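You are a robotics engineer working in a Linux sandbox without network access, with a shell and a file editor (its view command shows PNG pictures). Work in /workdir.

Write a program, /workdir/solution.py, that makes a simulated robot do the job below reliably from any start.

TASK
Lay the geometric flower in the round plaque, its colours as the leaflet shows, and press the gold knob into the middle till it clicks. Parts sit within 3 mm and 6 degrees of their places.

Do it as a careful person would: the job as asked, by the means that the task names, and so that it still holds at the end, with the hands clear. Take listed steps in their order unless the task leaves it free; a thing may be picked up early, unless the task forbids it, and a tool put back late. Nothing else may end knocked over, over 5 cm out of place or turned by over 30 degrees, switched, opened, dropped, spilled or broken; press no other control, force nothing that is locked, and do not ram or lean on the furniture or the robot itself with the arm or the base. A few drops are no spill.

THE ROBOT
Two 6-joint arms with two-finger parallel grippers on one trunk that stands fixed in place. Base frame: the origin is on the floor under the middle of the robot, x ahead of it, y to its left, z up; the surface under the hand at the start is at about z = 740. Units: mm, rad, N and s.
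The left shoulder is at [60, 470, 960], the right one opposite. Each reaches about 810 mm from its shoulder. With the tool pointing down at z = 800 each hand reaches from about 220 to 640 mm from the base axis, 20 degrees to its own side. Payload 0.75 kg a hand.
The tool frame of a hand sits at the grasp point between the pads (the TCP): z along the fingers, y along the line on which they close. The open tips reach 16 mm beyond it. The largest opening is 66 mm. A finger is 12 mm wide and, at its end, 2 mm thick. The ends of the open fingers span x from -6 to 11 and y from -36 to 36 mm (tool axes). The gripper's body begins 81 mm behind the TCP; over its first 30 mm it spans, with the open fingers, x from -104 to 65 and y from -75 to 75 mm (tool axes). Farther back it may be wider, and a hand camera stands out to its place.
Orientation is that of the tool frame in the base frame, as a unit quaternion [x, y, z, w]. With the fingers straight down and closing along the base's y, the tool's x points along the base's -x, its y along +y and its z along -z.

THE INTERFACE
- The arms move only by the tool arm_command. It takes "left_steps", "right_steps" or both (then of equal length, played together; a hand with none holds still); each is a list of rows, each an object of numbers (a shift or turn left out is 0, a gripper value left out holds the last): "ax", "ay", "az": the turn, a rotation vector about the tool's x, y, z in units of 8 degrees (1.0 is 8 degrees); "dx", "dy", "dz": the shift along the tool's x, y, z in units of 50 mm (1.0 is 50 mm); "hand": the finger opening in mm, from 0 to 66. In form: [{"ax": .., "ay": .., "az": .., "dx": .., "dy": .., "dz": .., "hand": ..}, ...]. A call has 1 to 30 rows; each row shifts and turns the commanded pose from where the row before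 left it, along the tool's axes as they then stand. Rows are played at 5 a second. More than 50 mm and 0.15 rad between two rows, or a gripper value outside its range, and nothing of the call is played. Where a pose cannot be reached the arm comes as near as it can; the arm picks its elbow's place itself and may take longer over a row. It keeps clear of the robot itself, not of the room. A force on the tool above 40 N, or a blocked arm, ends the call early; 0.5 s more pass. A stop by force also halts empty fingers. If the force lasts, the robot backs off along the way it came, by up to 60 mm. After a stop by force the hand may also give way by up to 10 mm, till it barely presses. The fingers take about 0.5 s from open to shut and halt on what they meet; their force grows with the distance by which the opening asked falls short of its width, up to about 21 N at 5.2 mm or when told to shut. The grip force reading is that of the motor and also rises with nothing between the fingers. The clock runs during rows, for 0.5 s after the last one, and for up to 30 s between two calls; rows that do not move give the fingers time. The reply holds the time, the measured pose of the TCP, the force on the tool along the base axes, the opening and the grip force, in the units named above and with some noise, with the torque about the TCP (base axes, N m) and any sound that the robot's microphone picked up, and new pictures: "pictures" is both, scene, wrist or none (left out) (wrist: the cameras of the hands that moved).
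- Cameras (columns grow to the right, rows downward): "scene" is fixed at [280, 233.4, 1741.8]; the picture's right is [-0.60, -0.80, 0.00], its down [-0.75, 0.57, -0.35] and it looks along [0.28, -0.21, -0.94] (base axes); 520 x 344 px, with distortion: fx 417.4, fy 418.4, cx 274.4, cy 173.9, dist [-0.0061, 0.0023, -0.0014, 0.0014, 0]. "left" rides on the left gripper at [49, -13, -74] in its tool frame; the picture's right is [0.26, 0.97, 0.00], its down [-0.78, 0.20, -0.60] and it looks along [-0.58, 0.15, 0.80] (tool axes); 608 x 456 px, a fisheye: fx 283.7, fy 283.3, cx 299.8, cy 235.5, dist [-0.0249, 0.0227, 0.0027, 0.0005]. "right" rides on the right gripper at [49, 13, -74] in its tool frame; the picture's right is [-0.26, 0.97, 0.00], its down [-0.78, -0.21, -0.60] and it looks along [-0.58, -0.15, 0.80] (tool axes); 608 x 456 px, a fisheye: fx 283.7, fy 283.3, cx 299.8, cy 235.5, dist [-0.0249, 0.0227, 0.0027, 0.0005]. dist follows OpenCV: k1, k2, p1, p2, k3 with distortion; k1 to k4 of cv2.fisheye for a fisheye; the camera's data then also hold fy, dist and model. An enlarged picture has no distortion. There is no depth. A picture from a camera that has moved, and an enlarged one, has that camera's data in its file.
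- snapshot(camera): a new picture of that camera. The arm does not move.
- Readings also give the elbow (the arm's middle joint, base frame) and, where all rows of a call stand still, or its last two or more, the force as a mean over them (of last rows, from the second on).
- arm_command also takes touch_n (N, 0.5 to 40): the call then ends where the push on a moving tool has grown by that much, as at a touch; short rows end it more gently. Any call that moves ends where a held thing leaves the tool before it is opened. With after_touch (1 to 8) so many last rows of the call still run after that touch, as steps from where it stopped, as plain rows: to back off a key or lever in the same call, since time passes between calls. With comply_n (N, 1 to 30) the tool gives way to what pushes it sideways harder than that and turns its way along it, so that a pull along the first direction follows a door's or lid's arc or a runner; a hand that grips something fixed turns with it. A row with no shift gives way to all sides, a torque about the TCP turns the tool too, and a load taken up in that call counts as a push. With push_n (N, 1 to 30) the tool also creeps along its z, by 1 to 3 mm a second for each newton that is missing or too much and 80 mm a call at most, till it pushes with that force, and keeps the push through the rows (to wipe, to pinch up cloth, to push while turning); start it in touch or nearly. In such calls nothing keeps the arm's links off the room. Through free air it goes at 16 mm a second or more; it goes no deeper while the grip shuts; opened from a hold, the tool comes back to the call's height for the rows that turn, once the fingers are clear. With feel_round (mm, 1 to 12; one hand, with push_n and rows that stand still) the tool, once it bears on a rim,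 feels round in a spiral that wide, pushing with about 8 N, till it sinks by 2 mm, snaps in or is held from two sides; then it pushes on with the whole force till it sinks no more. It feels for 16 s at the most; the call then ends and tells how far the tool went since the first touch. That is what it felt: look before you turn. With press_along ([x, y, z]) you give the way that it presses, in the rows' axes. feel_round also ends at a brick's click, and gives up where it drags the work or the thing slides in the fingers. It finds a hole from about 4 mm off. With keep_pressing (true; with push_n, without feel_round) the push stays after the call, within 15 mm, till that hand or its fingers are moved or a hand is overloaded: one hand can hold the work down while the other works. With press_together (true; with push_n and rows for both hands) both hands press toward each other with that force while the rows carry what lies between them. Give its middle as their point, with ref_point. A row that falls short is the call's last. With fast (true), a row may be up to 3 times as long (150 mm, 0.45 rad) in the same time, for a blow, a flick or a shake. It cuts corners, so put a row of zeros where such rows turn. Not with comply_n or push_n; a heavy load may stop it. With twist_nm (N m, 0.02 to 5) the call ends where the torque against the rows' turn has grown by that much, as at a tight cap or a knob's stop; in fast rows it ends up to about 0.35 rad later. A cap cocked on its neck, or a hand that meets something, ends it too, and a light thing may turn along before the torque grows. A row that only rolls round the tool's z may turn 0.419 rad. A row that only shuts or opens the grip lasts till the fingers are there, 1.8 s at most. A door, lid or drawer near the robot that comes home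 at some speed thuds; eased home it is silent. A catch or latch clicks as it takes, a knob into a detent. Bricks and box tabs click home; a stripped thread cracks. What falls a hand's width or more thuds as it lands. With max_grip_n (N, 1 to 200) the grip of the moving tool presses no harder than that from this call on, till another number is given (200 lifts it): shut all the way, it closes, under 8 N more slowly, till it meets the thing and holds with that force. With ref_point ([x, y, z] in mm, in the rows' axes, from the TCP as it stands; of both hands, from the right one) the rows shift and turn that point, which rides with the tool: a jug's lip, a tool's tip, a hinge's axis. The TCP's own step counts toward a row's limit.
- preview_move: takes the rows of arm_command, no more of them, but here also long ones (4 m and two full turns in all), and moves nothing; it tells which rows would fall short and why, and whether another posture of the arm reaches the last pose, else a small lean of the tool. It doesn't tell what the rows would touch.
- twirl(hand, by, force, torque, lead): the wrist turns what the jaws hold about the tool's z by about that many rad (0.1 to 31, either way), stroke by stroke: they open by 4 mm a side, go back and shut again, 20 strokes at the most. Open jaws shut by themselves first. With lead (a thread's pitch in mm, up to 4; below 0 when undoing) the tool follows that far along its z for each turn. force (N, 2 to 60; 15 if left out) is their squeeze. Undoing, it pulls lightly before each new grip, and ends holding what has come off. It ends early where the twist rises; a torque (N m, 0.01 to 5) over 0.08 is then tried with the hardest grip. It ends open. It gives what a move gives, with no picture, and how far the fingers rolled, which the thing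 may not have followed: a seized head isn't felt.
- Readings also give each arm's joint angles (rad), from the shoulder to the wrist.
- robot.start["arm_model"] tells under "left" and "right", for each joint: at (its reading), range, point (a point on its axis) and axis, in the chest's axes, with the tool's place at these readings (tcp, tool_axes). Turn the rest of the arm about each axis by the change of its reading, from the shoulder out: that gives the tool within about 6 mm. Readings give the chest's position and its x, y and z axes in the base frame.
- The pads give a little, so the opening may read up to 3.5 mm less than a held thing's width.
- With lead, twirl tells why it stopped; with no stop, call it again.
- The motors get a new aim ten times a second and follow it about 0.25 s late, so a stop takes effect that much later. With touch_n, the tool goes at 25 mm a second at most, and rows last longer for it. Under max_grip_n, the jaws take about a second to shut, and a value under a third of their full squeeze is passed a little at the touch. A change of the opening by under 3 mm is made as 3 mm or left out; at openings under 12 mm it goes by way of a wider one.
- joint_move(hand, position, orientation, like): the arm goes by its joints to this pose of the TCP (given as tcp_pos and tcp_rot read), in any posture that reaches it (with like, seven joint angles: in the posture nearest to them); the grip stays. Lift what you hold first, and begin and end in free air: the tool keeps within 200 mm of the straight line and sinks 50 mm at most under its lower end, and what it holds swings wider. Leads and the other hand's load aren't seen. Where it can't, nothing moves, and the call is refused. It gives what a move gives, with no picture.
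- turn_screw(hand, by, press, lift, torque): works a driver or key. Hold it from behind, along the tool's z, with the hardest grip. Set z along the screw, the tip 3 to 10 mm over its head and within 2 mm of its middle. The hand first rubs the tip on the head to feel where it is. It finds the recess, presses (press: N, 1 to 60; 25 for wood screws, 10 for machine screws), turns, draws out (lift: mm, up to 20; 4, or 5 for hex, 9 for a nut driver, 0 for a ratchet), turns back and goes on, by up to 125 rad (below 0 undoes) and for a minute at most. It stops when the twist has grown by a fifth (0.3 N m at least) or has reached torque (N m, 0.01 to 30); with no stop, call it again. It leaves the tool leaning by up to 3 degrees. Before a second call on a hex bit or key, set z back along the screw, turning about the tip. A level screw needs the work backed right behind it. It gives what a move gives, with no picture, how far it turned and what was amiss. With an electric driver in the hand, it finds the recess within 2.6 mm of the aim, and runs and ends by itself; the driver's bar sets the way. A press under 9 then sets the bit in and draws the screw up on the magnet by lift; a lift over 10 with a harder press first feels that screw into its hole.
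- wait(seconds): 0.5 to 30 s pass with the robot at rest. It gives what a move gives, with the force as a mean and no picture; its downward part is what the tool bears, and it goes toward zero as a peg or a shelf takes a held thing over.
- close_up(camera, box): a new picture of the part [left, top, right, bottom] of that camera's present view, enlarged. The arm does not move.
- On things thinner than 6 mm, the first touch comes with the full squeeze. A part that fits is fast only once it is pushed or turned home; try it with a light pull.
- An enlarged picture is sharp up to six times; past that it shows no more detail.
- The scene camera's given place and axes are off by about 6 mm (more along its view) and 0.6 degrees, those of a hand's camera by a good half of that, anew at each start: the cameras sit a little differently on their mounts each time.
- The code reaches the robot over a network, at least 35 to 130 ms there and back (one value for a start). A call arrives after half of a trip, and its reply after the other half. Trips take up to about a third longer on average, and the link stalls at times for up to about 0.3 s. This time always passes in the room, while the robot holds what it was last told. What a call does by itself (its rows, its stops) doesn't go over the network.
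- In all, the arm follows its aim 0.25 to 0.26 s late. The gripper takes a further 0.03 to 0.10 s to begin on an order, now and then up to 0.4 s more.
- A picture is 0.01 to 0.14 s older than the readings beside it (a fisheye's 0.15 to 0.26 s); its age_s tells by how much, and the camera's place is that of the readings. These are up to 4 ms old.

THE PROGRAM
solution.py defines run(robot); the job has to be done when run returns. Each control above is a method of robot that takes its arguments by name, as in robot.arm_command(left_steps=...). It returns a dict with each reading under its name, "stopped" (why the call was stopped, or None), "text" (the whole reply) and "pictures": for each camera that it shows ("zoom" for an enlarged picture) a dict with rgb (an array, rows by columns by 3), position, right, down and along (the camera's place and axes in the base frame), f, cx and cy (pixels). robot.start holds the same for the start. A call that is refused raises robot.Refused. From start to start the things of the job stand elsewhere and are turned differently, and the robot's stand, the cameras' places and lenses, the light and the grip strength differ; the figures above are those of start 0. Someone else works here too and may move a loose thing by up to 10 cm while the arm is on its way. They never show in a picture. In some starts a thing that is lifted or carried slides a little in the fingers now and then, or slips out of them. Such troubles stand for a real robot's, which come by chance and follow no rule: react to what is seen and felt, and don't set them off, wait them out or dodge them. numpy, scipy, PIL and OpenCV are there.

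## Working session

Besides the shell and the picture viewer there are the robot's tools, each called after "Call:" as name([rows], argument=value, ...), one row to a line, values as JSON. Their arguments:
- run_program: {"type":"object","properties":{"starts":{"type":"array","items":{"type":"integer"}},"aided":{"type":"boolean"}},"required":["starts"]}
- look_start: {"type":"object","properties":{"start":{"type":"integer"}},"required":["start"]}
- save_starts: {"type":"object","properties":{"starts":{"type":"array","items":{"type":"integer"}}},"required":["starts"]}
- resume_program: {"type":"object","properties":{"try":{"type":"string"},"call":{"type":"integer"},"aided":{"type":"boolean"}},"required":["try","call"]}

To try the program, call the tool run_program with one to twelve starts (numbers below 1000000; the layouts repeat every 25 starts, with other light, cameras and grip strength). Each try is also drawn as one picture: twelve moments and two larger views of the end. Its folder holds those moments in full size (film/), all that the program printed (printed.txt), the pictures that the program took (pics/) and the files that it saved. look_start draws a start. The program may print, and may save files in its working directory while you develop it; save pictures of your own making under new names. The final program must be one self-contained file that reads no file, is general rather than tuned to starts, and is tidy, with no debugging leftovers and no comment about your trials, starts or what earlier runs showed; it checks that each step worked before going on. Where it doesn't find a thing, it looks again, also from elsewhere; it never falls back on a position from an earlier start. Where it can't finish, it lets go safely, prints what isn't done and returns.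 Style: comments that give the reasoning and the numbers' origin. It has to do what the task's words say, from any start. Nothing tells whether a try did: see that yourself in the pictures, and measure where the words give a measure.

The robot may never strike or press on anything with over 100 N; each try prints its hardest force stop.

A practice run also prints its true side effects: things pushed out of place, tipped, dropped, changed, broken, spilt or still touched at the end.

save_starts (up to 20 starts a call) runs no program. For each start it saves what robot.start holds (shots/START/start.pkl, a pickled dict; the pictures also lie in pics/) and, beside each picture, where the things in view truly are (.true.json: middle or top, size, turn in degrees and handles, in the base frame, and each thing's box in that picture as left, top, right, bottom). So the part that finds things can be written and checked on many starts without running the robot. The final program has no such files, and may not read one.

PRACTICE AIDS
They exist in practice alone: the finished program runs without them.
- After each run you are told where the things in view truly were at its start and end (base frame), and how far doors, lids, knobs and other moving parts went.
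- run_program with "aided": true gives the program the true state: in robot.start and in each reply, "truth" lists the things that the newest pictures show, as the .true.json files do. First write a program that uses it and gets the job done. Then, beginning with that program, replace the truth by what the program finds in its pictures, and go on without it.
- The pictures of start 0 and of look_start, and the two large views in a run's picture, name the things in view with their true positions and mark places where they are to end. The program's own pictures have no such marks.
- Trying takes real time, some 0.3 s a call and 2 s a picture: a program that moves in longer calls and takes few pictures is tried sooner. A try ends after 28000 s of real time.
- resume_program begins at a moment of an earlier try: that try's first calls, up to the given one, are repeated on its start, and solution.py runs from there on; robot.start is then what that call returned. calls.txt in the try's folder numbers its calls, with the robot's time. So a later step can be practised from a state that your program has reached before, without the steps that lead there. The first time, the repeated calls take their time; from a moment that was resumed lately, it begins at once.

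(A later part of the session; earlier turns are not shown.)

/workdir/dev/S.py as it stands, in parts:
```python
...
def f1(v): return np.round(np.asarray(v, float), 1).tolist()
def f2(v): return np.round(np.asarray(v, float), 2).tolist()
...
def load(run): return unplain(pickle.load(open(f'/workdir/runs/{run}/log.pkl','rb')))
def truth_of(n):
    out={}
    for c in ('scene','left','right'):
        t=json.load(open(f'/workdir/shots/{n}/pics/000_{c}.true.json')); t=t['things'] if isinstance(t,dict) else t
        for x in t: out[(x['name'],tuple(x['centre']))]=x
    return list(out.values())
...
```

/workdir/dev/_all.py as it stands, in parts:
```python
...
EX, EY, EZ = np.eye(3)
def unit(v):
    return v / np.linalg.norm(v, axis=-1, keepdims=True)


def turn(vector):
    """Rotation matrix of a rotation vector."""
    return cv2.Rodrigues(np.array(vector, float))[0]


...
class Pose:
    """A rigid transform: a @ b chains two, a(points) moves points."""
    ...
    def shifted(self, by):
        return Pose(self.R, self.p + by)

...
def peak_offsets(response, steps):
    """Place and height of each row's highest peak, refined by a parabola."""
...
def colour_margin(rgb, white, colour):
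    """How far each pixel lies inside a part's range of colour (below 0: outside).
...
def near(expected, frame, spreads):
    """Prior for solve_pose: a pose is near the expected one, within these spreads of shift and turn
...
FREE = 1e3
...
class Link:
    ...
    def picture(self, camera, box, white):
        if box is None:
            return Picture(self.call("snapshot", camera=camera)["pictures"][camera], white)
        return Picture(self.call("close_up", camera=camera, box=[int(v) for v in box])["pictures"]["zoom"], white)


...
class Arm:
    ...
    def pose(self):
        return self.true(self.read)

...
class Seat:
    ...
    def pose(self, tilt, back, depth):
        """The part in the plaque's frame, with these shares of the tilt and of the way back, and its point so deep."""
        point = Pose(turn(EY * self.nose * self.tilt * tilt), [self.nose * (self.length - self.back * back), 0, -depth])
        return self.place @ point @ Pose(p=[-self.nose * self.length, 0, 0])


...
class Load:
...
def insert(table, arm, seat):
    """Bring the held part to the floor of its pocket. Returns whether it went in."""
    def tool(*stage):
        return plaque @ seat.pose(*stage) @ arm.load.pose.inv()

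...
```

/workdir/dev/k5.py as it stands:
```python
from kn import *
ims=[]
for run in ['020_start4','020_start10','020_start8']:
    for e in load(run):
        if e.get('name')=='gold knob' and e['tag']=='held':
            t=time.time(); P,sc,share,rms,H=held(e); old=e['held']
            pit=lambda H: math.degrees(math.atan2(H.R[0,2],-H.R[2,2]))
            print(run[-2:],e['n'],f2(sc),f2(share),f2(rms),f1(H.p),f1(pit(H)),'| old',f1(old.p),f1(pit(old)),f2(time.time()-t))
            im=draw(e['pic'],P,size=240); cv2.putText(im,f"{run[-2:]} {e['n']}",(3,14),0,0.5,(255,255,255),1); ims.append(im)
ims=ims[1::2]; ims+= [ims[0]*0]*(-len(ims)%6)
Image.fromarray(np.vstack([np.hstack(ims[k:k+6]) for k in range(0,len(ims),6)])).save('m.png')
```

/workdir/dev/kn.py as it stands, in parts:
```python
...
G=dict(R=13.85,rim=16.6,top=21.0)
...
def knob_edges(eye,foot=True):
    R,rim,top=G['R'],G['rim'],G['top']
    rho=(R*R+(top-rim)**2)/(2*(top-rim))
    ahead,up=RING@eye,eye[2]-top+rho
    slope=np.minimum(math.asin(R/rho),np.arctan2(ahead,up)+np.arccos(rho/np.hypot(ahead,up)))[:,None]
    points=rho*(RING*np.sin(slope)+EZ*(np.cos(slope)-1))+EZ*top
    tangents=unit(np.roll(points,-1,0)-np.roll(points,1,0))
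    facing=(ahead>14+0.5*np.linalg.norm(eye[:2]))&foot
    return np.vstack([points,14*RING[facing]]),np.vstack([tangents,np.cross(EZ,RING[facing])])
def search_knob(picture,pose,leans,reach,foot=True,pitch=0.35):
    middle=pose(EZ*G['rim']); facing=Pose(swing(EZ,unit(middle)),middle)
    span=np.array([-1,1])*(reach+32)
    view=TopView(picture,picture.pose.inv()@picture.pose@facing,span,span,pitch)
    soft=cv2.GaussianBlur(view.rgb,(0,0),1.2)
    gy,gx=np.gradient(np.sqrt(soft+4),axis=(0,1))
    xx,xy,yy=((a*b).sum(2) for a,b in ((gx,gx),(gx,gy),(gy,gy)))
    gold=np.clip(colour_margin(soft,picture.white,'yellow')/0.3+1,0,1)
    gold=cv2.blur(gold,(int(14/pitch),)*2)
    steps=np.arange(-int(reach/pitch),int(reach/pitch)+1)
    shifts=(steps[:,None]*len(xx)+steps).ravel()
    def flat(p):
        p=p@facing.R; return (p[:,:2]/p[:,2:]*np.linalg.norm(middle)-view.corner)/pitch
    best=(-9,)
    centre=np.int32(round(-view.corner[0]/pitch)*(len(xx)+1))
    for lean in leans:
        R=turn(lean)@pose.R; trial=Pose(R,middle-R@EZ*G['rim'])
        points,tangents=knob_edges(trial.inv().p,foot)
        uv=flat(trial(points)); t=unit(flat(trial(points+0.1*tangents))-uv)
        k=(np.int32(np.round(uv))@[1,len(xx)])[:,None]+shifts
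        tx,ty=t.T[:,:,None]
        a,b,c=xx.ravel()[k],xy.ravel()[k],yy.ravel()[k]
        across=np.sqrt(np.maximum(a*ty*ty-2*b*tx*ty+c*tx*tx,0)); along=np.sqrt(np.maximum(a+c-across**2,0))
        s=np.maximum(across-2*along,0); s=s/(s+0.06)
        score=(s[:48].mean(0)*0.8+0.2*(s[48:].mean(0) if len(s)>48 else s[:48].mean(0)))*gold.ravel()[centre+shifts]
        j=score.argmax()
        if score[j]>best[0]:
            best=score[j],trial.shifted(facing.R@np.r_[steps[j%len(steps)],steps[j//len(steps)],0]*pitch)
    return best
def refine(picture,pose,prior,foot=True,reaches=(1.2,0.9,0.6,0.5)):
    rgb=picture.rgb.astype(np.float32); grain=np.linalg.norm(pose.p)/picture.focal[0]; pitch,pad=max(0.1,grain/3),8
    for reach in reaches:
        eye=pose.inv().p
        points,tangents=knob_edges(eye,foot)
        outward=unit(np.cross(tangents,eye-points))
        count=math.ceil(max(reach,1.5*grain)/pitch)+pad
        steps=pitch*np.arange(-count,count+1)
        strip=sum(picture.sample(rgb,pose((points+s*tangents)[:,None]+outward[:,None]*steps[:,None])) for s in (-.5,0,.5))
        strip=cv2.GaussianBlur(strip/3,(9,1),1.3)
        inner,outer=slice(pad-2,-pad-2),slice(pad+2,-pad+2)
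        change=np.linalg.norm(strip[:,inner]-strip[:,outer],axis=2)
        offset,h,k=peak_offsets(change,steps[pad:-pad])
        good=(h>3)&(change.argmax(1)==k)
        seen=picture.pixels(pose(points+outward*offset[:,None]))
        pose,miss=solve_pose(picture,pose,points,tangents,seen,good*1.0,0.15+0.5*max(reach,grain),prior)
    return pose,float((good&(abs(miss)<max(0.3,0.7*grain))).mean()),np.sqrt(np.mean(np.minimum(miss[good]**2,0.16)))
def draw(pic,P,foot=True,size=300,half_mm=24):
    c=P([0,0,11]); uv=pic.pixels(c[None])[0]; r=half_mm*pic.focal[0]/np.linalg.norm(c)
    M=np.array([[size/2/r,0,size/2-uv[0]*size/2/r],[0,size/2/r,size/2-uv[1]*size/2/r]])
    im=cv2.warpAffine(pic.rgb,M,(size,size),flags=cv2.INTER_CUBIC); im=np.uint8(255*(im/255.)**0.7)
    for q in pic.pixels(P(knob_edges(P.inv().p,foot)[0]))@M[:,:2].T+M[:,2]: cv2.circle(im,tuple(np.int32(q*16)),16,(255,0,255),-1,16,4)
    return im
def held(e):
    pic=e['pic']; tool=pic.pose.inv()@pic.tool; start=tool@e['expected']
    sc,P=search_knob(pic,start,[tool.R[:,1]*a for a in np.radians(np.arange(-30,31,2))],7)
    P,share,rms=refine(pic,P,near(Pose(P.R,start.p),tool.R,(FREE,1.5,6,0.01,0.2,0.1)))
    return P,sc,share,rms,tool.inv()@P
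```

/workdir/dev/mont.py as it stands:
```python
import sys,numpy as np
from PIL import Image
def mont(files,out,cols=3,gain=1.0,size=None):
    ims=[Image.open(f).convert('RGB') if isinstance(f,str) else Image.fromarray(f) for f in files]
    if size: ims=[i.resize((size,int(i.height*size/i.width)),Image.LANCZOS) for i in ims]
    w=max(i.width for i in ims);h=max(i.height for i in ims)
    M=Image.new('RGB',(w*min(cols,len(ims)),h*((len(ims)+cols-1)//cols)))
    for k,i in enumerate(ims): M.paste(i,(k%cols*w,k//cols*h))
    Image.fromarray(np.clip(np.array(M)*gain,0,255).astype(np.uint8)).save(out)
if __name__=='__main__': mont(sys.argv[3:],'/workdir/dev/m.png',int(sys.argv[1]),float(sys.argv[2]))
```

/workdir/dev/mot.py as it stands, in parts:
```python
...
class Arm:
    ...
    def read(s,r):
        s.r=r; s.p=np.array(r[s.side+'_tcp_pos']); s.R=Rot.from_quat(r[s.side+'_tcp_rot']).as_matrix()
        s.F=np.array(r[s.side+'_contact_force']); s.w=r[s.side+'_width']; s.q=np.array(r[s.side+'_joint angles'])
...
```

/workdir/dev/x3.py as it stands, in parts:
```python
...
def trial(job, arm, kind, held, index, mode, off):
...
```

```bash
cd /workdir/dev; sed -i 's/np.arccos(rho\/np.hypot(ahead,up))/np.arccos(np.minimum(1,rho\/np.hypot(ahead,up)))/' kn.py; python3 k5.py | tail -32
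```

```text
t4 502 0.61 0.9 0.13 [2.7, 0.6, 19.6] -20.8 | old [3.4, 0.4, 18.6] -23.0 0.09
t4 505 0.6 0.9 0.14 [2.8, 0.6, 19.5] -20.9 | old [3.4, -0.1, 18.4] -22.8 0.08
t4 514 0.61 0.9 0.14 [2.9, 0.5, 19.4] -21.1 | old [3.6, 0.3, 18.4] -23.0 0.09
t4 517 0.57 0.85 0.14 [2.8, 0.6, 19.5] -20.9 | old [3.4, -0.1, 18.4] -22.9 0.09
t4 542 0.62 0.5 0.24 [1.0, -0.8, 24.9] 11.1 | old [0.4, 0.6, 27.8] -0.0 0.08
t4 545 0.61 0.87 0.15 [2.6, 0.1, 26.2] -13.3 | old [0.6, 0.7, 27.6] -0.0 0.07
t4 576 0.81 0.96 0.1 [-2.7, -0.1, 27.4] 20.5 | old [-3.5, 0.9, 27.2] 23.9 0.07
t4 579 0.83 0.9 0.16 [-2.4, 0.3, 27.6] 19.0 | old [-3.5, 0.5, 26.9] 24.0 0.07
10 447 0.62 0.49 0.23 [-0.0, -0.6, 24.7] 7.6 | old [-0.2, 0.4, 27.6] -4.0 0.07
10 451 0.6 0.76 0.16 [1.1, -0.2, 26.4] -10.4 | old [-0.2, -0.5, 26.6] -0.5 0.08
10 486 0.66 0.72 0.18 [3.2, -0.3, 28.4] -1.6 | old [1.2, 1.0, 33.0] -15.9 0.08
10 490 0.58 0.6 0.18 [0.3, 0.3, 32.2] 0.6 | old [-1.3, 1.1, 36.5] -10.7 0.08
10 497 0.54 0.6 0.2 [1.4, 0.9, 33.1] -20.3 | old [-0.4, 1.1, 34.8] -8.7 0.08
10 500 0.53 0.64 0.2 [2.9, 0.4, 29.2] -2.9 | old [1.6, 1.2, 31.3] -8.6 0.08
10 508 0.51 0.65 0.18 [-1.0, 0.6, 34.0] 1.5 | old [0.1, 0.5, 29.2] 11.5 0.07
10 512 0.69 0.68 0.19 [3.2, 0.1, 28.2] -0.1 | old [0.7, 0.4, 28.2] 11.6 0.07
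10 545 0.65 0.65 0.2 [-1.4, -0.9, 24.9] 11.1 | old [-0.8, 0.0, 26.8] 0.0 0.08
10 548 0.73 0.81 0.16 [1.0, -0.3, 25.6] -9.8 | old [-0.7, -0.0, 26.8] -0.0 0.08
10 557 0.66 0.83 0.15 [0.9, -0.2, 25.6] -9.7 | old [-3.1, 1.1, 29.9] 1.5 0.08
10 560 0.59 0.56 0.2 [0.2, -0.8, 32.4] 8.6 | old [-3.6, 1.3, 30.6] 1.5 0.07
10 567 0.59 0.9 0.14 [0.1, -0.0, 26.1] -9.2 | old [-4.9, 1.5, 31.7] 1.5 0.07
10 570 0.58 0.59 0.21 [2.6, -0.1, 24.5] -24.3 | old [-0.6, -0.2, 26.2] -3.6 0.07
10 713 0.65 0.79 0.13 [-8.2, 0.0, 31.2] 24.8 | old [-5.5, 0.2, 30.9] 15.5 0.08
10 716 0.85 0.81 0.16 [-8.1, -0.1, 31.6] 24.1 | old [-5.3, 0.8, 30.8] 15.3 0.07
10 763 0.76 0.87 0.13 [-0.1, -0.4, 26.5] 6.1 | old [0.1, 0.2, 28.4] -4.0 0.07
10 766 0.78 0.81 0.19 [0.2, 0.0, 28.3] -4.2 | old [0.0, 0.2, 28.5] -4.0 0.08
10 773 0.79 0.85 0.15 [0.1, -0.1, 28.1] -3.3 | old [-0.1, 0.2, 28.7] -4.0 0.07
10 776 0.82 0.79 0.17 [-0.0, -0.1, 28.4] -3.2 | old [-0.0, 0.2, 28.5] -4.0 0.08
10 783 0.8 0.79 0.17 [0.0, -0.0, 28.3] -3.4 | old [0.0, 0.2, 28.5] -4.0 0.08
10 786 0.82 0.78 0.18 [-0.0, 0.0, 28.5] -3.3 | old [-0.1, 0.1, 28.7] -3.9 0.08
t8 486 0.62 0.87 0.15 [2.7, 0.3, 24.5] -17.9 | old [3.1, 0.6, 24.1] -19.9 0.08
t8 489 0.62 0.88 0.13 [2.7, 0.2, 24.3] -17.6 | old [3.1, 0.2, 23.8] -19.8 0.07
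```

View /workdir/dev/m.png

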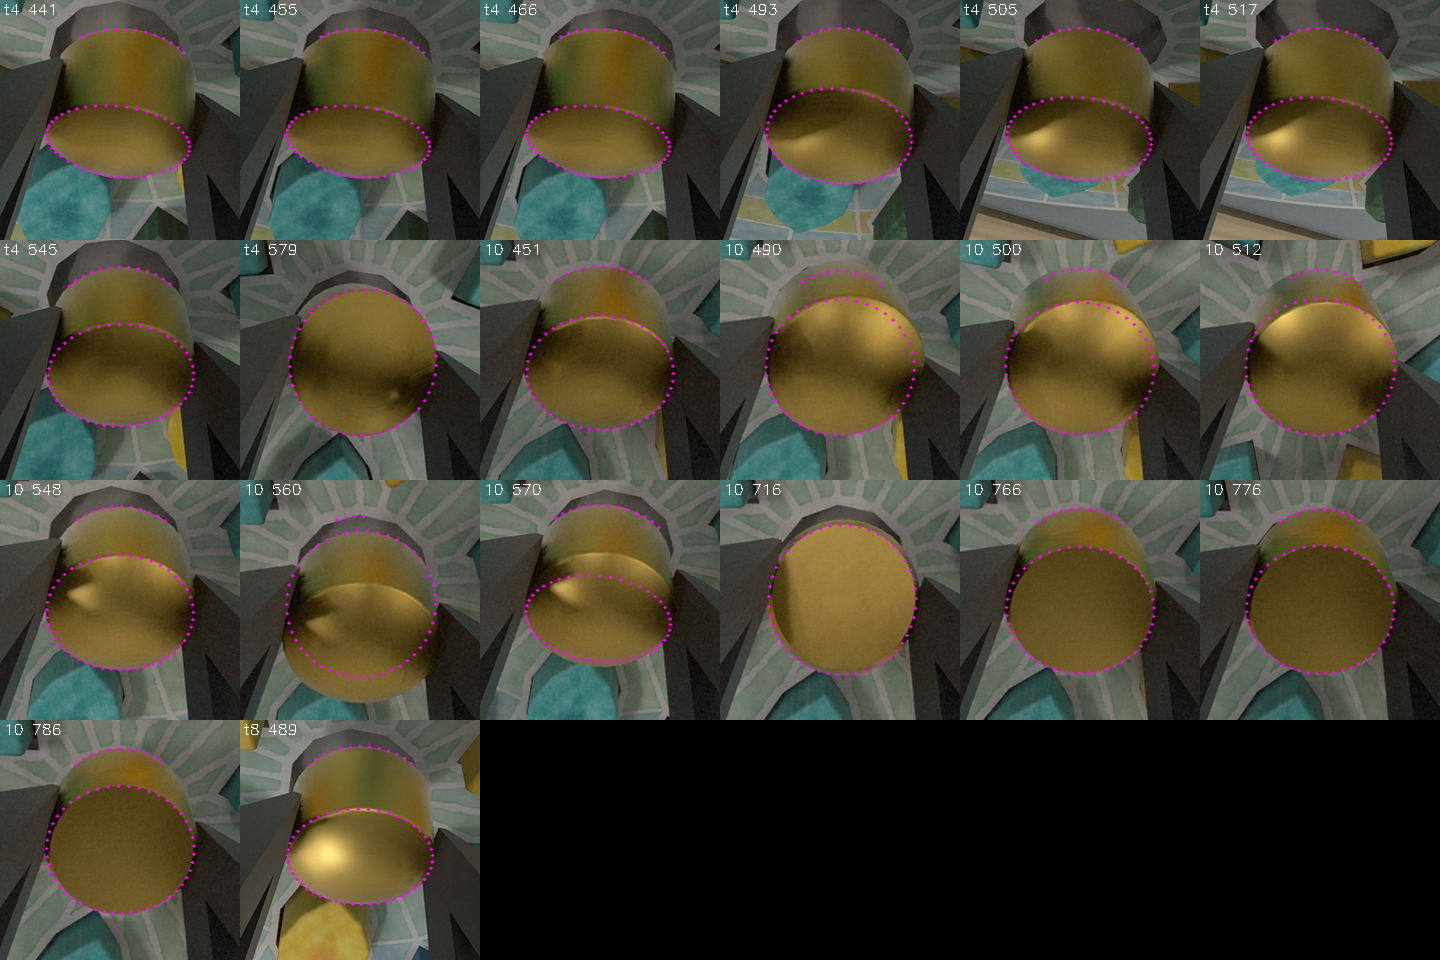

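```bash
cd /workdir/dev; python3 - <<'E'
import re
s=open('kn.py').read()
s=s.replace("def search_knob(picture,pose,leans,reach,foot=True,pitch=0.35):","def search_knob(picture,pose,leans,reach,foot=True,pitch=0.35,depths=(-0.09,-0.06,-0.03,0,0.03,0.06)):")
s=s.replace("""    for lean in leans:
        R=turn(lean)@pose.R; trial=Pose(R,middle-R@EZ*G['rim'])""","""    for lean,depth in ((l,d) for l in leans for d in depths):
        R=turn(lean)@pose.R; trial=Pose(R,middle*(1+depth)-R@EZ*G['rim'])""")
s=s.replace("steps[j//len(steps)],0]*pitch)","steps[j//len(steps)],0]*pitch*(1+depth))")
s=s.replace("(FREE,1.5,6,0.01,0.2,0.1)","(FREE,1.5,10,0.03,0.2,0.1)")
open('kn.py','w').write(s)
E
python3 k5.py | cut -c1-90 | tail -32; python3 - <<'E'
import sys; sys.path.insert(0,'/workdir/dev')
from S import *
print([ (n,[x['tilt'] for x in truth_of(n) if 'knob' in x['name']]) for n in range(20)])
E
```

```text
t4 502 0.64 0.62 0.21 [2.5, -0.8, 16.4] 14.1 | old [3.4, 0.4, 18.6] -23.0 0.35
t4 505 0.65 0.87 0.15 [2.8, 0.6, 19.5] -20.8 | old [3.4, -0.1, 18.4] -22.8 0.35
t4 514 0.63 0.87 0.15 [2.8, 0.5, 19.5] -20.9 | old [3.6, 0.3, 18.4] -23.0 0.36
t4 517 0.61 0.89 0.14 [2.8, 0.6, 19.5] -20.9 | old [3.4, -0.1, 18.4] -22.9 0.36
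t4 542 0.69 0.58 0.19 [1.0, -1.4, 21.2] 22.5 | old [0.4, 0.6, 27.8] -0.0 0.32
t4 545 0.61 0.87 0.14 [2.6, 0.0, 26.1] -13.2 | old [0.6, 0.7, 27.6] -0.0 0.32
t4 576 0.81 0.94 0.11 [-2.6, -0.2, 27.3] 20.5 | old [-3.5, 0.9, 27.2] 23.9 0.31
t4 579 0.83 0.85 0.15 [-2.5, 0.1, 27.6] 19.2 | old [-3.5, 0.5, 26.9] 24.0 0.31
10 447 0.65 0.85 0.15 [1.1, -0.3, 26.4] -10.4 | old [-0.2, 0.4, 27.6] -4.0 0.35
10 451 0.61 0.82 0.15 [1.3, -0.2, 26.3] -12.0 | old [-0.2, -0.5, 26.6] -0.5 0.32
10 486 0.68 0.77 0.2 [1.5, -0.8, 27.0] 12.8 | old [1.2, 1.0, 33.0] -15.9 0.35
10 490 0.68 0.67 0.23 [1.9, -0.3, 27.0] 10.8 | old [-1.3, 1.1, 36.5] -10.7 0.35
10 497 0.65 0.74 0.21 [5.0, -0.6, 26.3] -4.3 | old [-0.4, 1.1, 34.8] -8.7 0.33
10 500 0.62 0.84 0.19 [3.5, -0.7, 27.8] -1.6 | old [1.6, 1.2, 31.3] -8.6 0.36
10 508 0.71 0.86 0.19 [4.3, -0.7, 27.1] -3.1 | old [0.1, 0.5, 29.2] 11.5 0.33
10 512 0.69 0.83 0.18 [3.6, -0.7, 27.6] -1.4 | old [0.7, 0.4, 28.2] 11.6 0.3
10 545 0.68 0.71 0.15 [2.2, -1.4, 18.8] 14.7 | old [-0.8, 0.0, 26.8] 0.0 0.3
10 548 0.73 0.88 0.13 [1.0, -0.4, 25.5] -9.6 | old [-0.7, -0.0, 26.8] -0.0 0.32
10 557 0.66 0.73 0.21 [-1.3, -1.1, 19.1] 26.3 | old [-3.1, 1.1, 29.9] 1.5 0.31
10 560 0.71 0.67 0.17 [4.1, -0.6, 21.5] -13.5 | old [-3.6, 1.3, 30.6] 1.5 0.31
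10 567 0.66 0.88 0.15 [0.1, -0.1, 26.1] -9.3 | old [-4.9, 1.5, 31.7] 1.5 0.31
10 570 0.72 0.64 0.22 [4.7, -0.5, 20.2] -14.8 | old [-0.6, -0.2, 26.2] -3.6 0.31
10 713 0.84 0.73 0.16 [-8.2, -0.2, 31.3] 24.8 | old [-5.5, 0.2, 30.9] 15.5 0.32
10 716 0.85 0.81 0.17 [-8.2, -0.2, 31.6] 24.2 | old [-5.3, 0.8, 30.8] 15.3 0.32
10 763 0.81 0.78 0.15 [0.2, -0.1, 28.2] -4.1 | old [0.1, 0.2, 28.4] -4.0 0.35
10 766 0.81 0.81 0.2 [0.1, -0.1, 28.4] -4.2 | old [0.0, 0.2, 28.5] -4.0 0.32
10 773 0.79 0.83 0.16 [0.1, -0.2, 28.2] -3.4 | old [-0.1, 0.2, 28.7] -4.0 0.32
10 776 0.83 0.81 0.16 [-0.1, -0.2, 28.4] -3.1 | old [-0.0, 0.2, 28.5] -4.0 0.34
10 783 0.81 0.83 0.14 [0.1, -0.1, 28.2] -3.3 | old [0.0, 0.2, 28.5] -4.0 0.33
10 786 0.83 0.81 0.19 [-0.1, -0.0, 28.5] -3.3 | old [-0.1, 0.1, 28.7] -3.9 0.32
t8 486 0.62 0.89 0.13 [2.9, 0.1, 24.2] -18.6 | old [3.1, 0.6, 24.1] -19.9 0.34
t8 489 0.62 0.84 0.12 [2.7, 0.2, 24.3] -17.7 | old [3.1, 0.2, 23.8] -19.8 0.35
[(0, [0]), (1, [0]), (2, [0]), (3, [23]), (4, [0]), (5, [0]), (6, [0]), (7, [0]), (8, [0]), (9, [20]), (10, [0]), (11, [0]), (12, [0]), (13, [0]), (14, [17]), (15, [0]), (16, [0]), (17, [0]), (18, [0]), (19, [18])]
```

```bash
cd /workdir/dev; python3 - <<'E'
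s=open('kn.py').read()
old=s[s.index("        score=(s[:48]"):s.index("        j=score.argmax()")]
new="""        near_=(points[:48,:2]@trial.inv().p[:2]>0)
        arcs=[s[:48][near_].mean(0),s[:48][~near_].mean(0),s[48:].mean(0) if len(s)>50 else s[:48].mean(0)*0.8]
        score=np.prod(arcs,0)**(1/3)*gold.ravel()[centre+shifts]
"""
s=s.replace(old,new).replace("s=s/(s+0.06)","s=s/(s+0.035)")
open('kn.py','w').write(s)
E
python3 k5.py | cut -c1-90 | tail -36 | grep -v "10 7"
```

```text
t4 463 0.61 0.93 0.11 [4.2, 0.6, 23.4] -28.6 | old [2.7, 0.9, 25.4] -24.1 0.37
t4 466 0.6 0.69 0.19 [4.1, 0.3, 21.5] 7.2 | old [3.0, 1.0, 24.9] -24.1 0.38
t4 490 0.74 0.93 0.11 [2.0, 0.9, 20.3] -15.5 | old [1.6, 0.4, 20.7] -13.5 0.36
t4 493 0.73 0.9 0.13 [2.1, 0.9, 20.2] -15.6 | old [1.8, 0.4, 20.4] -13.5 0.37
t4 502 0.68 0.9 0.13 [2.7, 0.6, 19.6] -20.8 | old [3.4, 0.4, 18.6] -23.0 0.38
t4 505 0.71 0.87 0.15 [2.8, 0.6, 19.5] -20.8 | old [3.4, -0.1, 18.4] -22.8 0.39
t4 514 0.68 0.87 0.15 [2.8, 0.5, 19.5] -20.8 | old [3.6, 0.3, 18.4] -23.0 0.4
t4 517 0.68 0.89 0.14 [2.8, 0.6, 19.5] -20.9 | old [3.4, -0.1, 18.4] -22.9 0.4
t4 542 0.72 0.82 0.16 [2.6, 0.1, 26.2] -13.1 | old [0.4, 0.6, 27.8] -0.0 0.39
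t4 545 0.69 0.48 0.22 [0.6, -0.6, 24.6] 13.4 | old [0.6, 0.7, 27.6] -0.0 0.34
t4 576 0.79 0.94 0.11 [-2.6, -0.2, 27.3] 20.5 | old [-3.5, 0.9, 27.2] 23.9 0.31
t4 579 0.84 0.72 0.22 [0.8, -0.4, 26.1] 11.1 | old [-3.5, 0.5, 26.9] 24.0 0.31
10 447 0.7 0.85 0.15 [1.1, -0.3, 26.4] -10.4 | old [-0.2, 0.4, 27.6] -4.0 0.35
10 451 0.68 0.82 0.15 [1.1, -0.3, 26.3] -10.4 | old [-0.2, -0.5, 26.6] -0.5 0.35
10 486 0.75 0.77 0.2 [1.5, -0.8, 27.0] 12.8 | old [1.2, 1.0, 33.0] -15.9 0.4
10 490 0.75 0.73 0.23 [1.7, -0.4, 26.9] 12.3 | old [-1.3, 1.1, 36.5] -10.7 0.37
10 497 0.71 0.74 0.21 [5.0, -0.6, 26.3] -4.3 | old [-0.4, 1.1, 34.8] -8.7 0.34
10 500 0.68 0.71 0.19 [2.9, -0.2, 26.0] 9.4 | old [1.6, 1.2, 31.3] -8.6 0.34
10 508 0.76 0.86 0.19 [4.3, -0.7, 27.1] -3.1 | old [0.1, 0.5, 29.2] 11.5 0.34
10 512 0.75 0.83 0.18 [3.6, -0.7, 27.6] -1.4 | old [0.7, 0.4, 28.2] 11.6 0.32
10 545 0.72 0.88 0.14 [0.9, -0.4, 25.7] -9.5 | old [-0.8, 0.0, 26.8] 0.0 0.34
10 548 0.78 0.88 0.13 [1.0, -0.4, 25.5] -9.6 | old [-0.7, -0.0, 26.8] -0.0 0.33
10 557 0.69 0.61 0.16 [2.7, -1.1, 21.0] 3.8 | old [-3.1, 1.1, 29.9] 1.5 0.34
10 560 0.77 0.67 0.17 [4.1, -0.6, 21.5] -13.5 | old [-3.6, 1.3, 30.6] 1.5 0.33
10 567 0.7 0.93 0.13 [0.1, -0.1, 26.1] -9.2 | old [-4.9, 1.5, 31.7] 1.5 0.32
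10 570 0.78 0.64 0.22 [4.7, -0.5, 20.2] -14.8 | old [-0.6, -0.2, 26.2] -3.6 0.34
t8 486 0.7 0.89 0.13 [2.9, 0.1, 24.2] -18.6 | old [3.1, 0.6, 24.1] -19.9 0.34
t8 489 0.68 0.85 0.12 [2.7, 0.2, 24.3] -17.8 | old [3.1, 0.2, 23.8] -19.8 0.35/workdir/dev/kn.py:39: RuntimeWarning: Mean of empty slice.
  arcs=[s[:48][near_].mean(0),s[:48][~near_].mean(0),s[48:].mean(0) if len(s)>50 else s[:48].mean(0)*0.8]
numpy/_core/_methods.py:136: RuntimeWarning: invalid value encountered in divide
  ret = um.true_divide(
```

```bash
cd /workdir/dev; python3 - <<'E'
s=open('kn.py').read()
old=s[s.index("        near_="):s.index("def refine")]
new="""        score=s.mean(0)*gold.ravel()[centre+shifts]
        j=score.argmax()
        found.append((score[j],trial.shifted(facing.R@np.r_[steps[j%len(steps)],steps[j//len(steps)],0]*pitch*(1+depth))))
    return sorted(found,key=lambda f:-f[0])
"""
s=s.replace(old,new).replace("best=(-9,)","found=[]")
s=s[:s.index("def held")]+"""def held(e,top=25):
    pic=e['pic']; tool=pic.pose.inv()@pic.tool; start=tool@e['expected']
    found=search_knob(pic,start,[tool.R[:,1]*a for a in np.radians(np.arange(-30,31,4))],7)
    out=[]
    for rank,(sc,P) in enumerate(found[:top]):
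        P,share,rms=refine(pic,P,near(Pose(P.R,start.p),tool.R,(FREE,1.5,10,0.03,0.2,0.1)))
        out.append((P,sc,share,rms,tool.inv()@P,rank))
    out.sort(key=lambda o:-o[2])
    b=out[0]; same=[o for o in out if np.arccos(min(1,o[0].R[:,2]@b[0].R[:,2]))<0.06]; other=[o for o in out if not any(o is s for s in same)]
    print('rank',min(o[5] for o in same),len(same),'second',f2(other[0][2]) if other else None,end=' ')
    return b[:5]
"""
open('kn.py','w').write(s)
E
python3 k5.py | cut -c1-100 | grep -v " 10 7"
```

```text
rank 0 9 second 0.7 t4 438 0.59 0.87 0.12 [4.4, 0.6, 23.2] -28.8 | old [3.0, 1.2, 25.1] -24.0 0.33
rank 1 10 second 0.65 t4 441 0.55 0.93 0.14 [4.3, 0.5, 23.3] -28.6 | old [2.9, 1.0, 25.1] -24.0 0.33
rank 0 12 second 0.7 t4 452 0.59 0.92 0.12 [4.2, 0.6, 23.4] -28.6 | old [2.8, 1.0, 25.3] -24.1 0.32
rank 0 9 second 0.71 t4 455 0.59 0.93 0.14 [4.3, 0.5, 23.3] -28.8 | old [2.8, 1.1, 25.2] -24.1 0.31
rank 0 13 second 0.79 t4 463 0.53 0.95 0.11 [4.2, 0.6, 23.4] -28.7 | old [2.7, 0.9, 25.4] -24.1 0.32
rank 0 11 second 0.77 t4 466 0.59 0.93 0.14 [4.4, 0.6, 23.2] -28.8 | old [3.0, 1.0, 24.9] -24.1 0.32
rank 0 13 second 0.67 t4 490 0.68 0.93 0.12 [2.1, 0.9, 20.3] -15.5 | old [1.6, 0.4, 20.7] -13.5 0.31
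rank 0 13 second 0.67 t4 493 0.7 0.9 0.13 [2.1, 0.9, 20.2] -15.6 | old [1.8, 0.4, 20.4] -13.5 0.32
rank 5 7 second 0.69 t4 502 0.64 0.9 0.13 [2.7, 0.6, 19.6] -20.8 | old [3.4, 0.4, 18.6] -23.0 0.32
rank 0 14 second 0.67 t4 505 0.69 0.87 0.15 [2.8, 0.6, 19.5] -20.8 | old [3.4, -0.1, 18.4] -22.8 0.3
rank 0 12 second 0.62 t4 514 0.63 0.92 0.15 [2.8, 0.5, 19.5] -20.8 | old [3.6, 0.3, 18.4] -23.0 0.32
rank 0 11 second 0.66 t4 517 0.66 0.89 0.14 [2.8, 0.6, 19.5] -20.9 | old [3.4, -0.1, 18.4] -22.9 0.3
rank 3 8 second 0.75 t4 542 0.67 0.85 0.14 [2.6, 0.1, 26.2] -13.0 | old [0.4, 0.6, 27.8] -0.0 0.3
rank 3 6 second 0.62 t4 545 0.63 0.87 0.14 [2.6, 0.0, 26.1] -13.2 | old [0.6, 0.7, 27.6] -0.0 0.31
rank 0 24 second 0.53 t4 576 0.74 0.98 0.09 [-3.0, -0.3, 27.3] 21.8 | old [-3.5, 0.9, 27.2] 23.9 0.3
rank 0 16 second 0.76 t4 579 0.76 0.92 0.13 [-2.7, -0.0, 27.5] 20.1 | old [-3.5, 0.5, 26.9] 24.0 0.3
rank 0 10 second 0.75 10 447 0.66 0.87 0.15 [1.1, -0.3, 26.4] -10.5 | old [-0.2, 0.4, 27.6] -4.0 0.3
rank 0 7 second 0.8 10 451 0.61 0.83 0.14 [1.1, -0.4, 26.3] -10.4 | old [-0.2, -0.5, 26.6] -0.5 0.31
rank 0 9 second 0.78 10 486 0.64 0.79 0.19 [1.7, -0.8, 26.4] 13.6 | old [1.2, 1.0, 33.0] -15.9 0.32
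rank 3 9 second 0.75 10 490 0.68 0.83 0.2 [3.7, -0.8, 27.7] -2.0 | old [-1.3, 1.1, 36.5] -10.7 0.32
rank 0 10 second 0.73 10 497 0.65 0.76 0.2 [5.0, -0.7, 26.2] -4.4 | old [-0.4, 1.1, 34.8] -8.7 0.32
rank 3 11 second 0.77 10 500 0.56 0.9 0.18 [3.5, -0.7, 27.8] -1.6 | old [1.6, 1.2, 31.3] -8.6 0.32
rank 0 11 second 0.73 10 508 0.75 0.86 0.19 [4.3, -0.7, 27.1] -3.1 | old [0.1, 0.5, 29.2] 11.5 0.36
rank 0 10 second 0.76 10 512 0.68 0.86 0.18 [3.6, -0.7, 27.6] -1.4 | old [0.7, 0.4, 28.2] 11.6 0.31
rank 5 2 second 0.75 10 545 0.69 0.88 0.14 [0.9, -0.4, 25.7] -9.5 | old [-0.8, 0.0, 26.8] 0.0 0.31
rank 0 1 second 0.77 10 548 0.76 0.88 0.13 [1.0, -0.4, 25.5] -9.6 | old [-0.7, -0.0, 26.8] -0.0 0.31
rank 1 3 second 0.73 10 557 0.7 0.9 0.14 [0.9, -0.3, 25.6] -9.5 | old [-3.1, 1.1, 29.9] 1.5 0.32
rank 1 4 second 0.81 10 560 0.71 0.88 0.12 [1.0, -0.4, 25.4] -9.5 | old [-3.6, 1.3, 30.6] 1.5 0.31
rank 0 10 second 0.78 10 567 0.63 0.93 0.14 [0.1, -0.1, 26.1] -9.2 | old [-4.9, 1.5, 31.7] 1.5 0.31
rank 1 3 second 0.8 10 570 0.69 0.86 0.11 [0.2, -0.1, 26.0] -9.3 | old [-0.6, -0.2, 26.2] -3.6 0.32
rank 0 15 second 0.56 t8 486 0.54 0.9 0.14 [2.9, 0.1, 24.2] -18.7 | old [3.1, 0.6, 24.1] -19.9 0.35
rank 0 10 second 0.75 t8 489 0.58 0.87 0.12 [2.7, 0.2, 24.3] -17.7 | old [3.1, 0.2, 23.8] -19.8 0.34
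```

```bash
cd /workdir/dev; python3 - <<'E'
s=open('kn.py').read()
s=s.replace("""        offset,h,k=peak_offsets(change,steps[pad:-pad])
        good=(h>3)&(change.argmax(1)==k)""","""        own=colour_margin(strip[:,:-2*pad],picture.white,'yellow')+0.35
        offset,h,k=peak_offsets(change,steps[pad:-pad])
        good=(h>3)&(change.argmax(1)==k)&(own[np.arange(len(k)),k]>0)""")
s+='''
LEANS=[np.radians([a,b,0]) for a in range(-24,25,6) for b in range(-24,25,6) if a*a+b*b<=650]
def loose(pic,rough,top=25,foot=True,reach=8):
    tc=pic.pose.inv(); start=tc@Pose(np.eye(3),rough.p)
    found=search_knob(pic,start,[tc.R@l for l in LEANS],reach,foot,depths=(-0.04,0,0.04))
    out=[]
    for rank,(sc,P) in enumerate(found[:top]):
        P,share,rms=refine(pic,P,near(Pose(P.R,start.p),tc.R,(FREE,FREE,10,0.2,0.2,0.1)),foot)
        out.append((P,sc,share,rms,pic.pose@P,rank))
    out.sort(key=lambda o:-o[2])
    b=out[0]; same=[o for o in out if np.arccos(min(1,o[0].R[:,2]@b[0].R[:,2]))<0.06]; other=[o for o in out if not any(o is s for s in same)]
    print('rank',min(o[5] for o in same),len(same),'second',f2(other[0][2]) if other else None,end=' ')
    return b[:5]
'''
open('kn.py','w').write(s)
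E
python3 k5.py | cut -c1-75 | grep -v " 10 7" | awk 'NR%2==0'; cat > k6.py <<'E'
from kn import *
ims=[]
for run in ['020_start4','020_start10','020_start8']:
    for e in load(run):
        if e.get('name')=='gold knob' and e['tag'] in('find','seated') and e['pic'].fisheye and e['n']<690:
            old=e.get('best') or e.get('rough') or e['place'].shifted(-6*EZ)
            t=time.time(); P,sc,share,rms,H=loose(e['pic'],old,foot=e['tag']=='find')
            print(run[-2:],e['n'],e['tag'],f2(sc),f2(share),f2(rms),f1(H.p),f1(np.degrees(H.R[:2,2])),'view',f1(math.degrees(math.acos(unit(P.inv().p-EZ*16)[2]))),'| old',f1(old.p),f1(np.degrees(old.R[:2,2])))
            im=draw(e['pic'],P,size=210,foot=e['tag']=='find'); cv2.putText(im,f"{run[-2:]} {e['n']}",(3,14),0,0.5,(255,255,255),1); ims.append(im)
ims+= [ims[0]*0]*(-len(ims)%7)
Image.fromarray(np.vstack([np.hstack(ims[k:k+7]) for k in range(0,len(ims),7)])).save('m.png')
E
python3 k6.py
```

```text
rank 1 10 second 0.48 t4 441 0.52 0.82 0.13 [4.3, 0.5, 23.5] -28.8 | old [2
rank 0 8 second 0.61 t4 455 0.59 0.84 0.12 [4.4, 0.5, 23.4] -29.0 | old [2.
rank 0 11 second 0.59 t4 466 0.59 0.85 0.12 [4.4, 0.5, 23.4] -29.1 | old [3
rank 0 13 second 0.52 t4 493 0.68 0.9 0.13 [2.1, 0.9, 20.2] -15.6 | old [1.
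rank 0 14 second 0.62 t4 505 0.69 0.87 0.15 [2.7, 0.6, 19.5] -20.9 | old [3
rank 0 12 second 0.64 t4 517 0.53 0.9 0.13 [2.7, 0.6, 19.6] -20.8 | old [3.
rank 3 6 second 0.56 t4 545 0.63 0.87 0.12 [2.6, 0.0, 26.2] -13.2 | old [0.
rank 0 25 second None t4 579 0.8 0.92 0.13 [-2.7, -0.1, 27.5] 20.3 | old [-
rank 0 8 second 0.73 10 451 0.62 0.78 0.15 [1.0, -0.3, 26.5] -10.3 | old [-
rank 0 6 second 0.68 10 490 0.66 0.73 0.2 [2.0, -0.4, 27.1] 10.3 | old [-1.
rank 0 8 second 0.71 10 500 0.65 0.77 0.2 [2.0, -0.1, 27.0] 10.4 | old [1.6
rank 0 11 second 0.69 10 512 0.66 0.71 0.19 [4.2, -0.7, 27.1] -2.4 | old [0
rank 0 2 second 0.7 10 548 0.7 0.78 0.14 [1.0, -0.5, 25.5] -9.6 | old [-0.7
rank 0 7 second 0.65 10 560 0.76 0.82 0.11 [1.0, -0.3, 25.5] -9.4 | old [-3
rank 0 6 second 0.73 10 570 0.76 0.8 0.12 [0.2, -0.1, 26.0] -9.3 | old [-0.
rank 0 13 second 0.59 t8 489 0.56 0.9 0.12 [2.7, 0.2, 24.3] -17.8 | old [3.
rank 0 22 second 0.59 t4 428 find 0.86 0.85 0.2 [636.2, 100.8, 743.3] [-1.0, 1.0] view 43.1 | old [638.2, 99.8, 741.5] [-4.6, 3.5]
rank 0 20 second 0.51 t4 432 find 0.8 0.79 0.22 [636.3, 100.6, 743.5] [-0.6, 1.4] view 51.2 | old [636.5, 100.6, 743.4] [0.0, -0.0]
rank 0 17 second 0.81 t4 481 find 0.94 0.81 0.06 [354.9, 246.7, 738.1] [2.2, -0.1] view 22.1 | old [354.5, 247.2, 740.0] [0.2, -0.7]
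rank 0 25 second None t4 484 find 0.92 0.8 0.11 [355.0, 247.2, 739.2] [0.3, 1.6] view 27.6 | old [353.2, 252.6, 736.2] [5.7, -14.9]
rank 0 16 second 0.81 t4 533 find 0.94 0.81 0.07 [354.6, 246.5, 738.1] [1.9, -0.1] view 22.0 | old [354.5, 247.1, 739.5] [-0.9, -1.4]
rank 0 25 second None t4 536 find 0.92 0.79 0.13 [354.4, 247.1, 739.3] [-0.8, -1.0] view 25.6 | old [355.8, 243.5, 737.9] [-5.5, 12.2]
rank 3 7 second 0.65 t4 556 seated 0.75 0.88 0.2 [358.3, -10.7, 759.6] [16.0, -16.0] view 45.0 | old [362.6, -13.7, 755.9] [-0.0, 0.1]
rank 0 13 second 0.58 t4 567 find 0.82 0.87 0.2 [360.9, -12.1, 756.5] [14.0, -13.5] view 45.0 | old [361.6, -13.0, 754.2] [14.9, -11.3]
rank 3 7 second 0.92 t4 570 find 0.87 0.94 0.13 [353.0, -14.0, 762.6] [37.6, -1.3] view 14.4 | old [357.1, -11.2, 760.2] [21.8, -11.6]
rank 5 8 second 0.79 t4 590 seated 0.75 0.79 0.23 [362.5, -14.9, 755.8] [1.6, -0.0] view 39.9 | old [362.1, -13.5, 756.0] [-0.1, 0.1]
rank 0 18 second 0.83 10 436 find 0.92 0.88 0.12 [637.9, 317.0, 743.4] [0.1, 0.7] view 23.3 | old [637.8, 317.2, 744.5] [-3.2, -0.7]
rank 0 18 second 0.69 10 440 find 0.89 0.8 0.18 [638.4, 316.9, 742.9] [-0.4, 0.6] view 29.0 | old [639.3, 317.2, 743.5] [-8.4, -0.4]
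rank 0 11 second 0.69 10 465 seated 0.81 0.85 0.19 [358.3, 19.5, 758.0] [14.5, -7.6] view 41.6 | old [361.8, 19.5, 756.4] [0.1, 0.2]
rank 0 10 second 0.65 10 476 find 0.89 0.89 0.17 [360.4, 19.3, 756.8] [13.3, -5.9] view 35.3 | old [361.8, 18.3, 757.0] [0.6, 2.3]
rank 0 10 second 0.71 10 479 find 0.73 0.72 0.2 [362.5, 20.1, 756.3] [11.8, -6.8] view 50.3 | old [362.5, 20.1, 756.2] [13.2, -8.7]
rank 0 14 second 0.84 10 536 find 0.94 0.84 0.07 [404.5, 269.4, 737.8] [0.9, 0.3] view 18.8 | old [405.7, 269.6, 738.8] [-6.4, 0.4]
rank 0 25 second None 10 539 find 0.94 0.81 0.08 [404.5, 269.3, 738.3] [1.1, 0.6] view 29.9 | old [406.7, 270.6, 738.1] [-10.3, -4.4]
rank 0 7 second 0.4 10 582 seated 0.19 0.4 0.23 [368.1, 4.4, 748.4] [-1.4, -12.6] view 52.7 | old [362.0, 19.4, 756.1] [0.1, 0.2]
rank 0 6 second 0.53 10 593 find 0.57 0.53 0.22 [371.1, 1.2, 764.4] [15.7, -0.4] view 37.6 | old [375.8, 2.8, 745.7] [0.0, 0.0]
rank 2 4 second 0.56 10 604 find 0.56 0.57 0.2 [373.0, 3.0, 761.5] [8.6, -13.8] view 39.6 | old [375.8, 2.8, 745.7] [0.0, 0.0]
rank 19 1 second 0.49 10 631 find 0.53 0.53 0.26 [377.9, -4.2, 749.9] [8.2, 3.9] view 28.5 | old [375.8, 2.8, 745.7] [0.0, 0.0]
rank 0 5 second 0.55 10 658 find 0.59 0.59 0.18 [359.9, 7.4, 765.5] [25.0, -6.8] view 45.6 | old [375.8, 2.8, 745.7] [0.0, 0.0]
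rank 3 6 second 0.58 10 685 find 0.75 0.6 0.21 [369.6, -2.0, 774.8] [-3.3, 29.5] view 20.2 | old [372.7, 3.0, 764.1] [3.8, -11.9]
rank 5 3 second 0.62 10 688 find 0.64 0.72 0.18 [366.6, -1.0, 765.9] [0.1, 22.1] view 28.4 | old [378.0, -2.8, 761.3] [-31.0, 6.4]
rank 0 24 second 0.56 t8 457 find 0.91 0.93 0.14 [687.7, 304.5, 742.0] [-0.6, 0.5] view 32.1 | old [688.7, 304.5, 742.7] [-11.3, 0.5]
rank 1 15 second 0.94 t8 460 find 0.93 0.96 0.15 [681.4, 299.2, 743.9] [9.2, 17.5] view 10.2 | old [683.1, 303.9, 744.4] [3.4, 0.7]
rank 0 24 second 0.57 t8 476 find 0.85 0.9 0.17 [696.1, 303.8, 741.9] [-0.9, 0.2] view 35.3 | old [697.5, 304.1, 740.8] [-6.0, -2.8]
rank 0 22 second 0.56 t8 480 find 0.75 0.85 0.2 [696.4, 302.4, 740.9] [-0.9, 1.6] view 45.8 | old [697.4, 302.7, 740.0] [-0.9, -3.8]
rank 0 15 second 0.69 t8 501 seated 0.9 0.92 0.13 [361.4, -13.1, 758.0] [1.1, 0.2] view 40.5 | old [360.3, -13.6, 758.1] [-0.0, 0.2]
```

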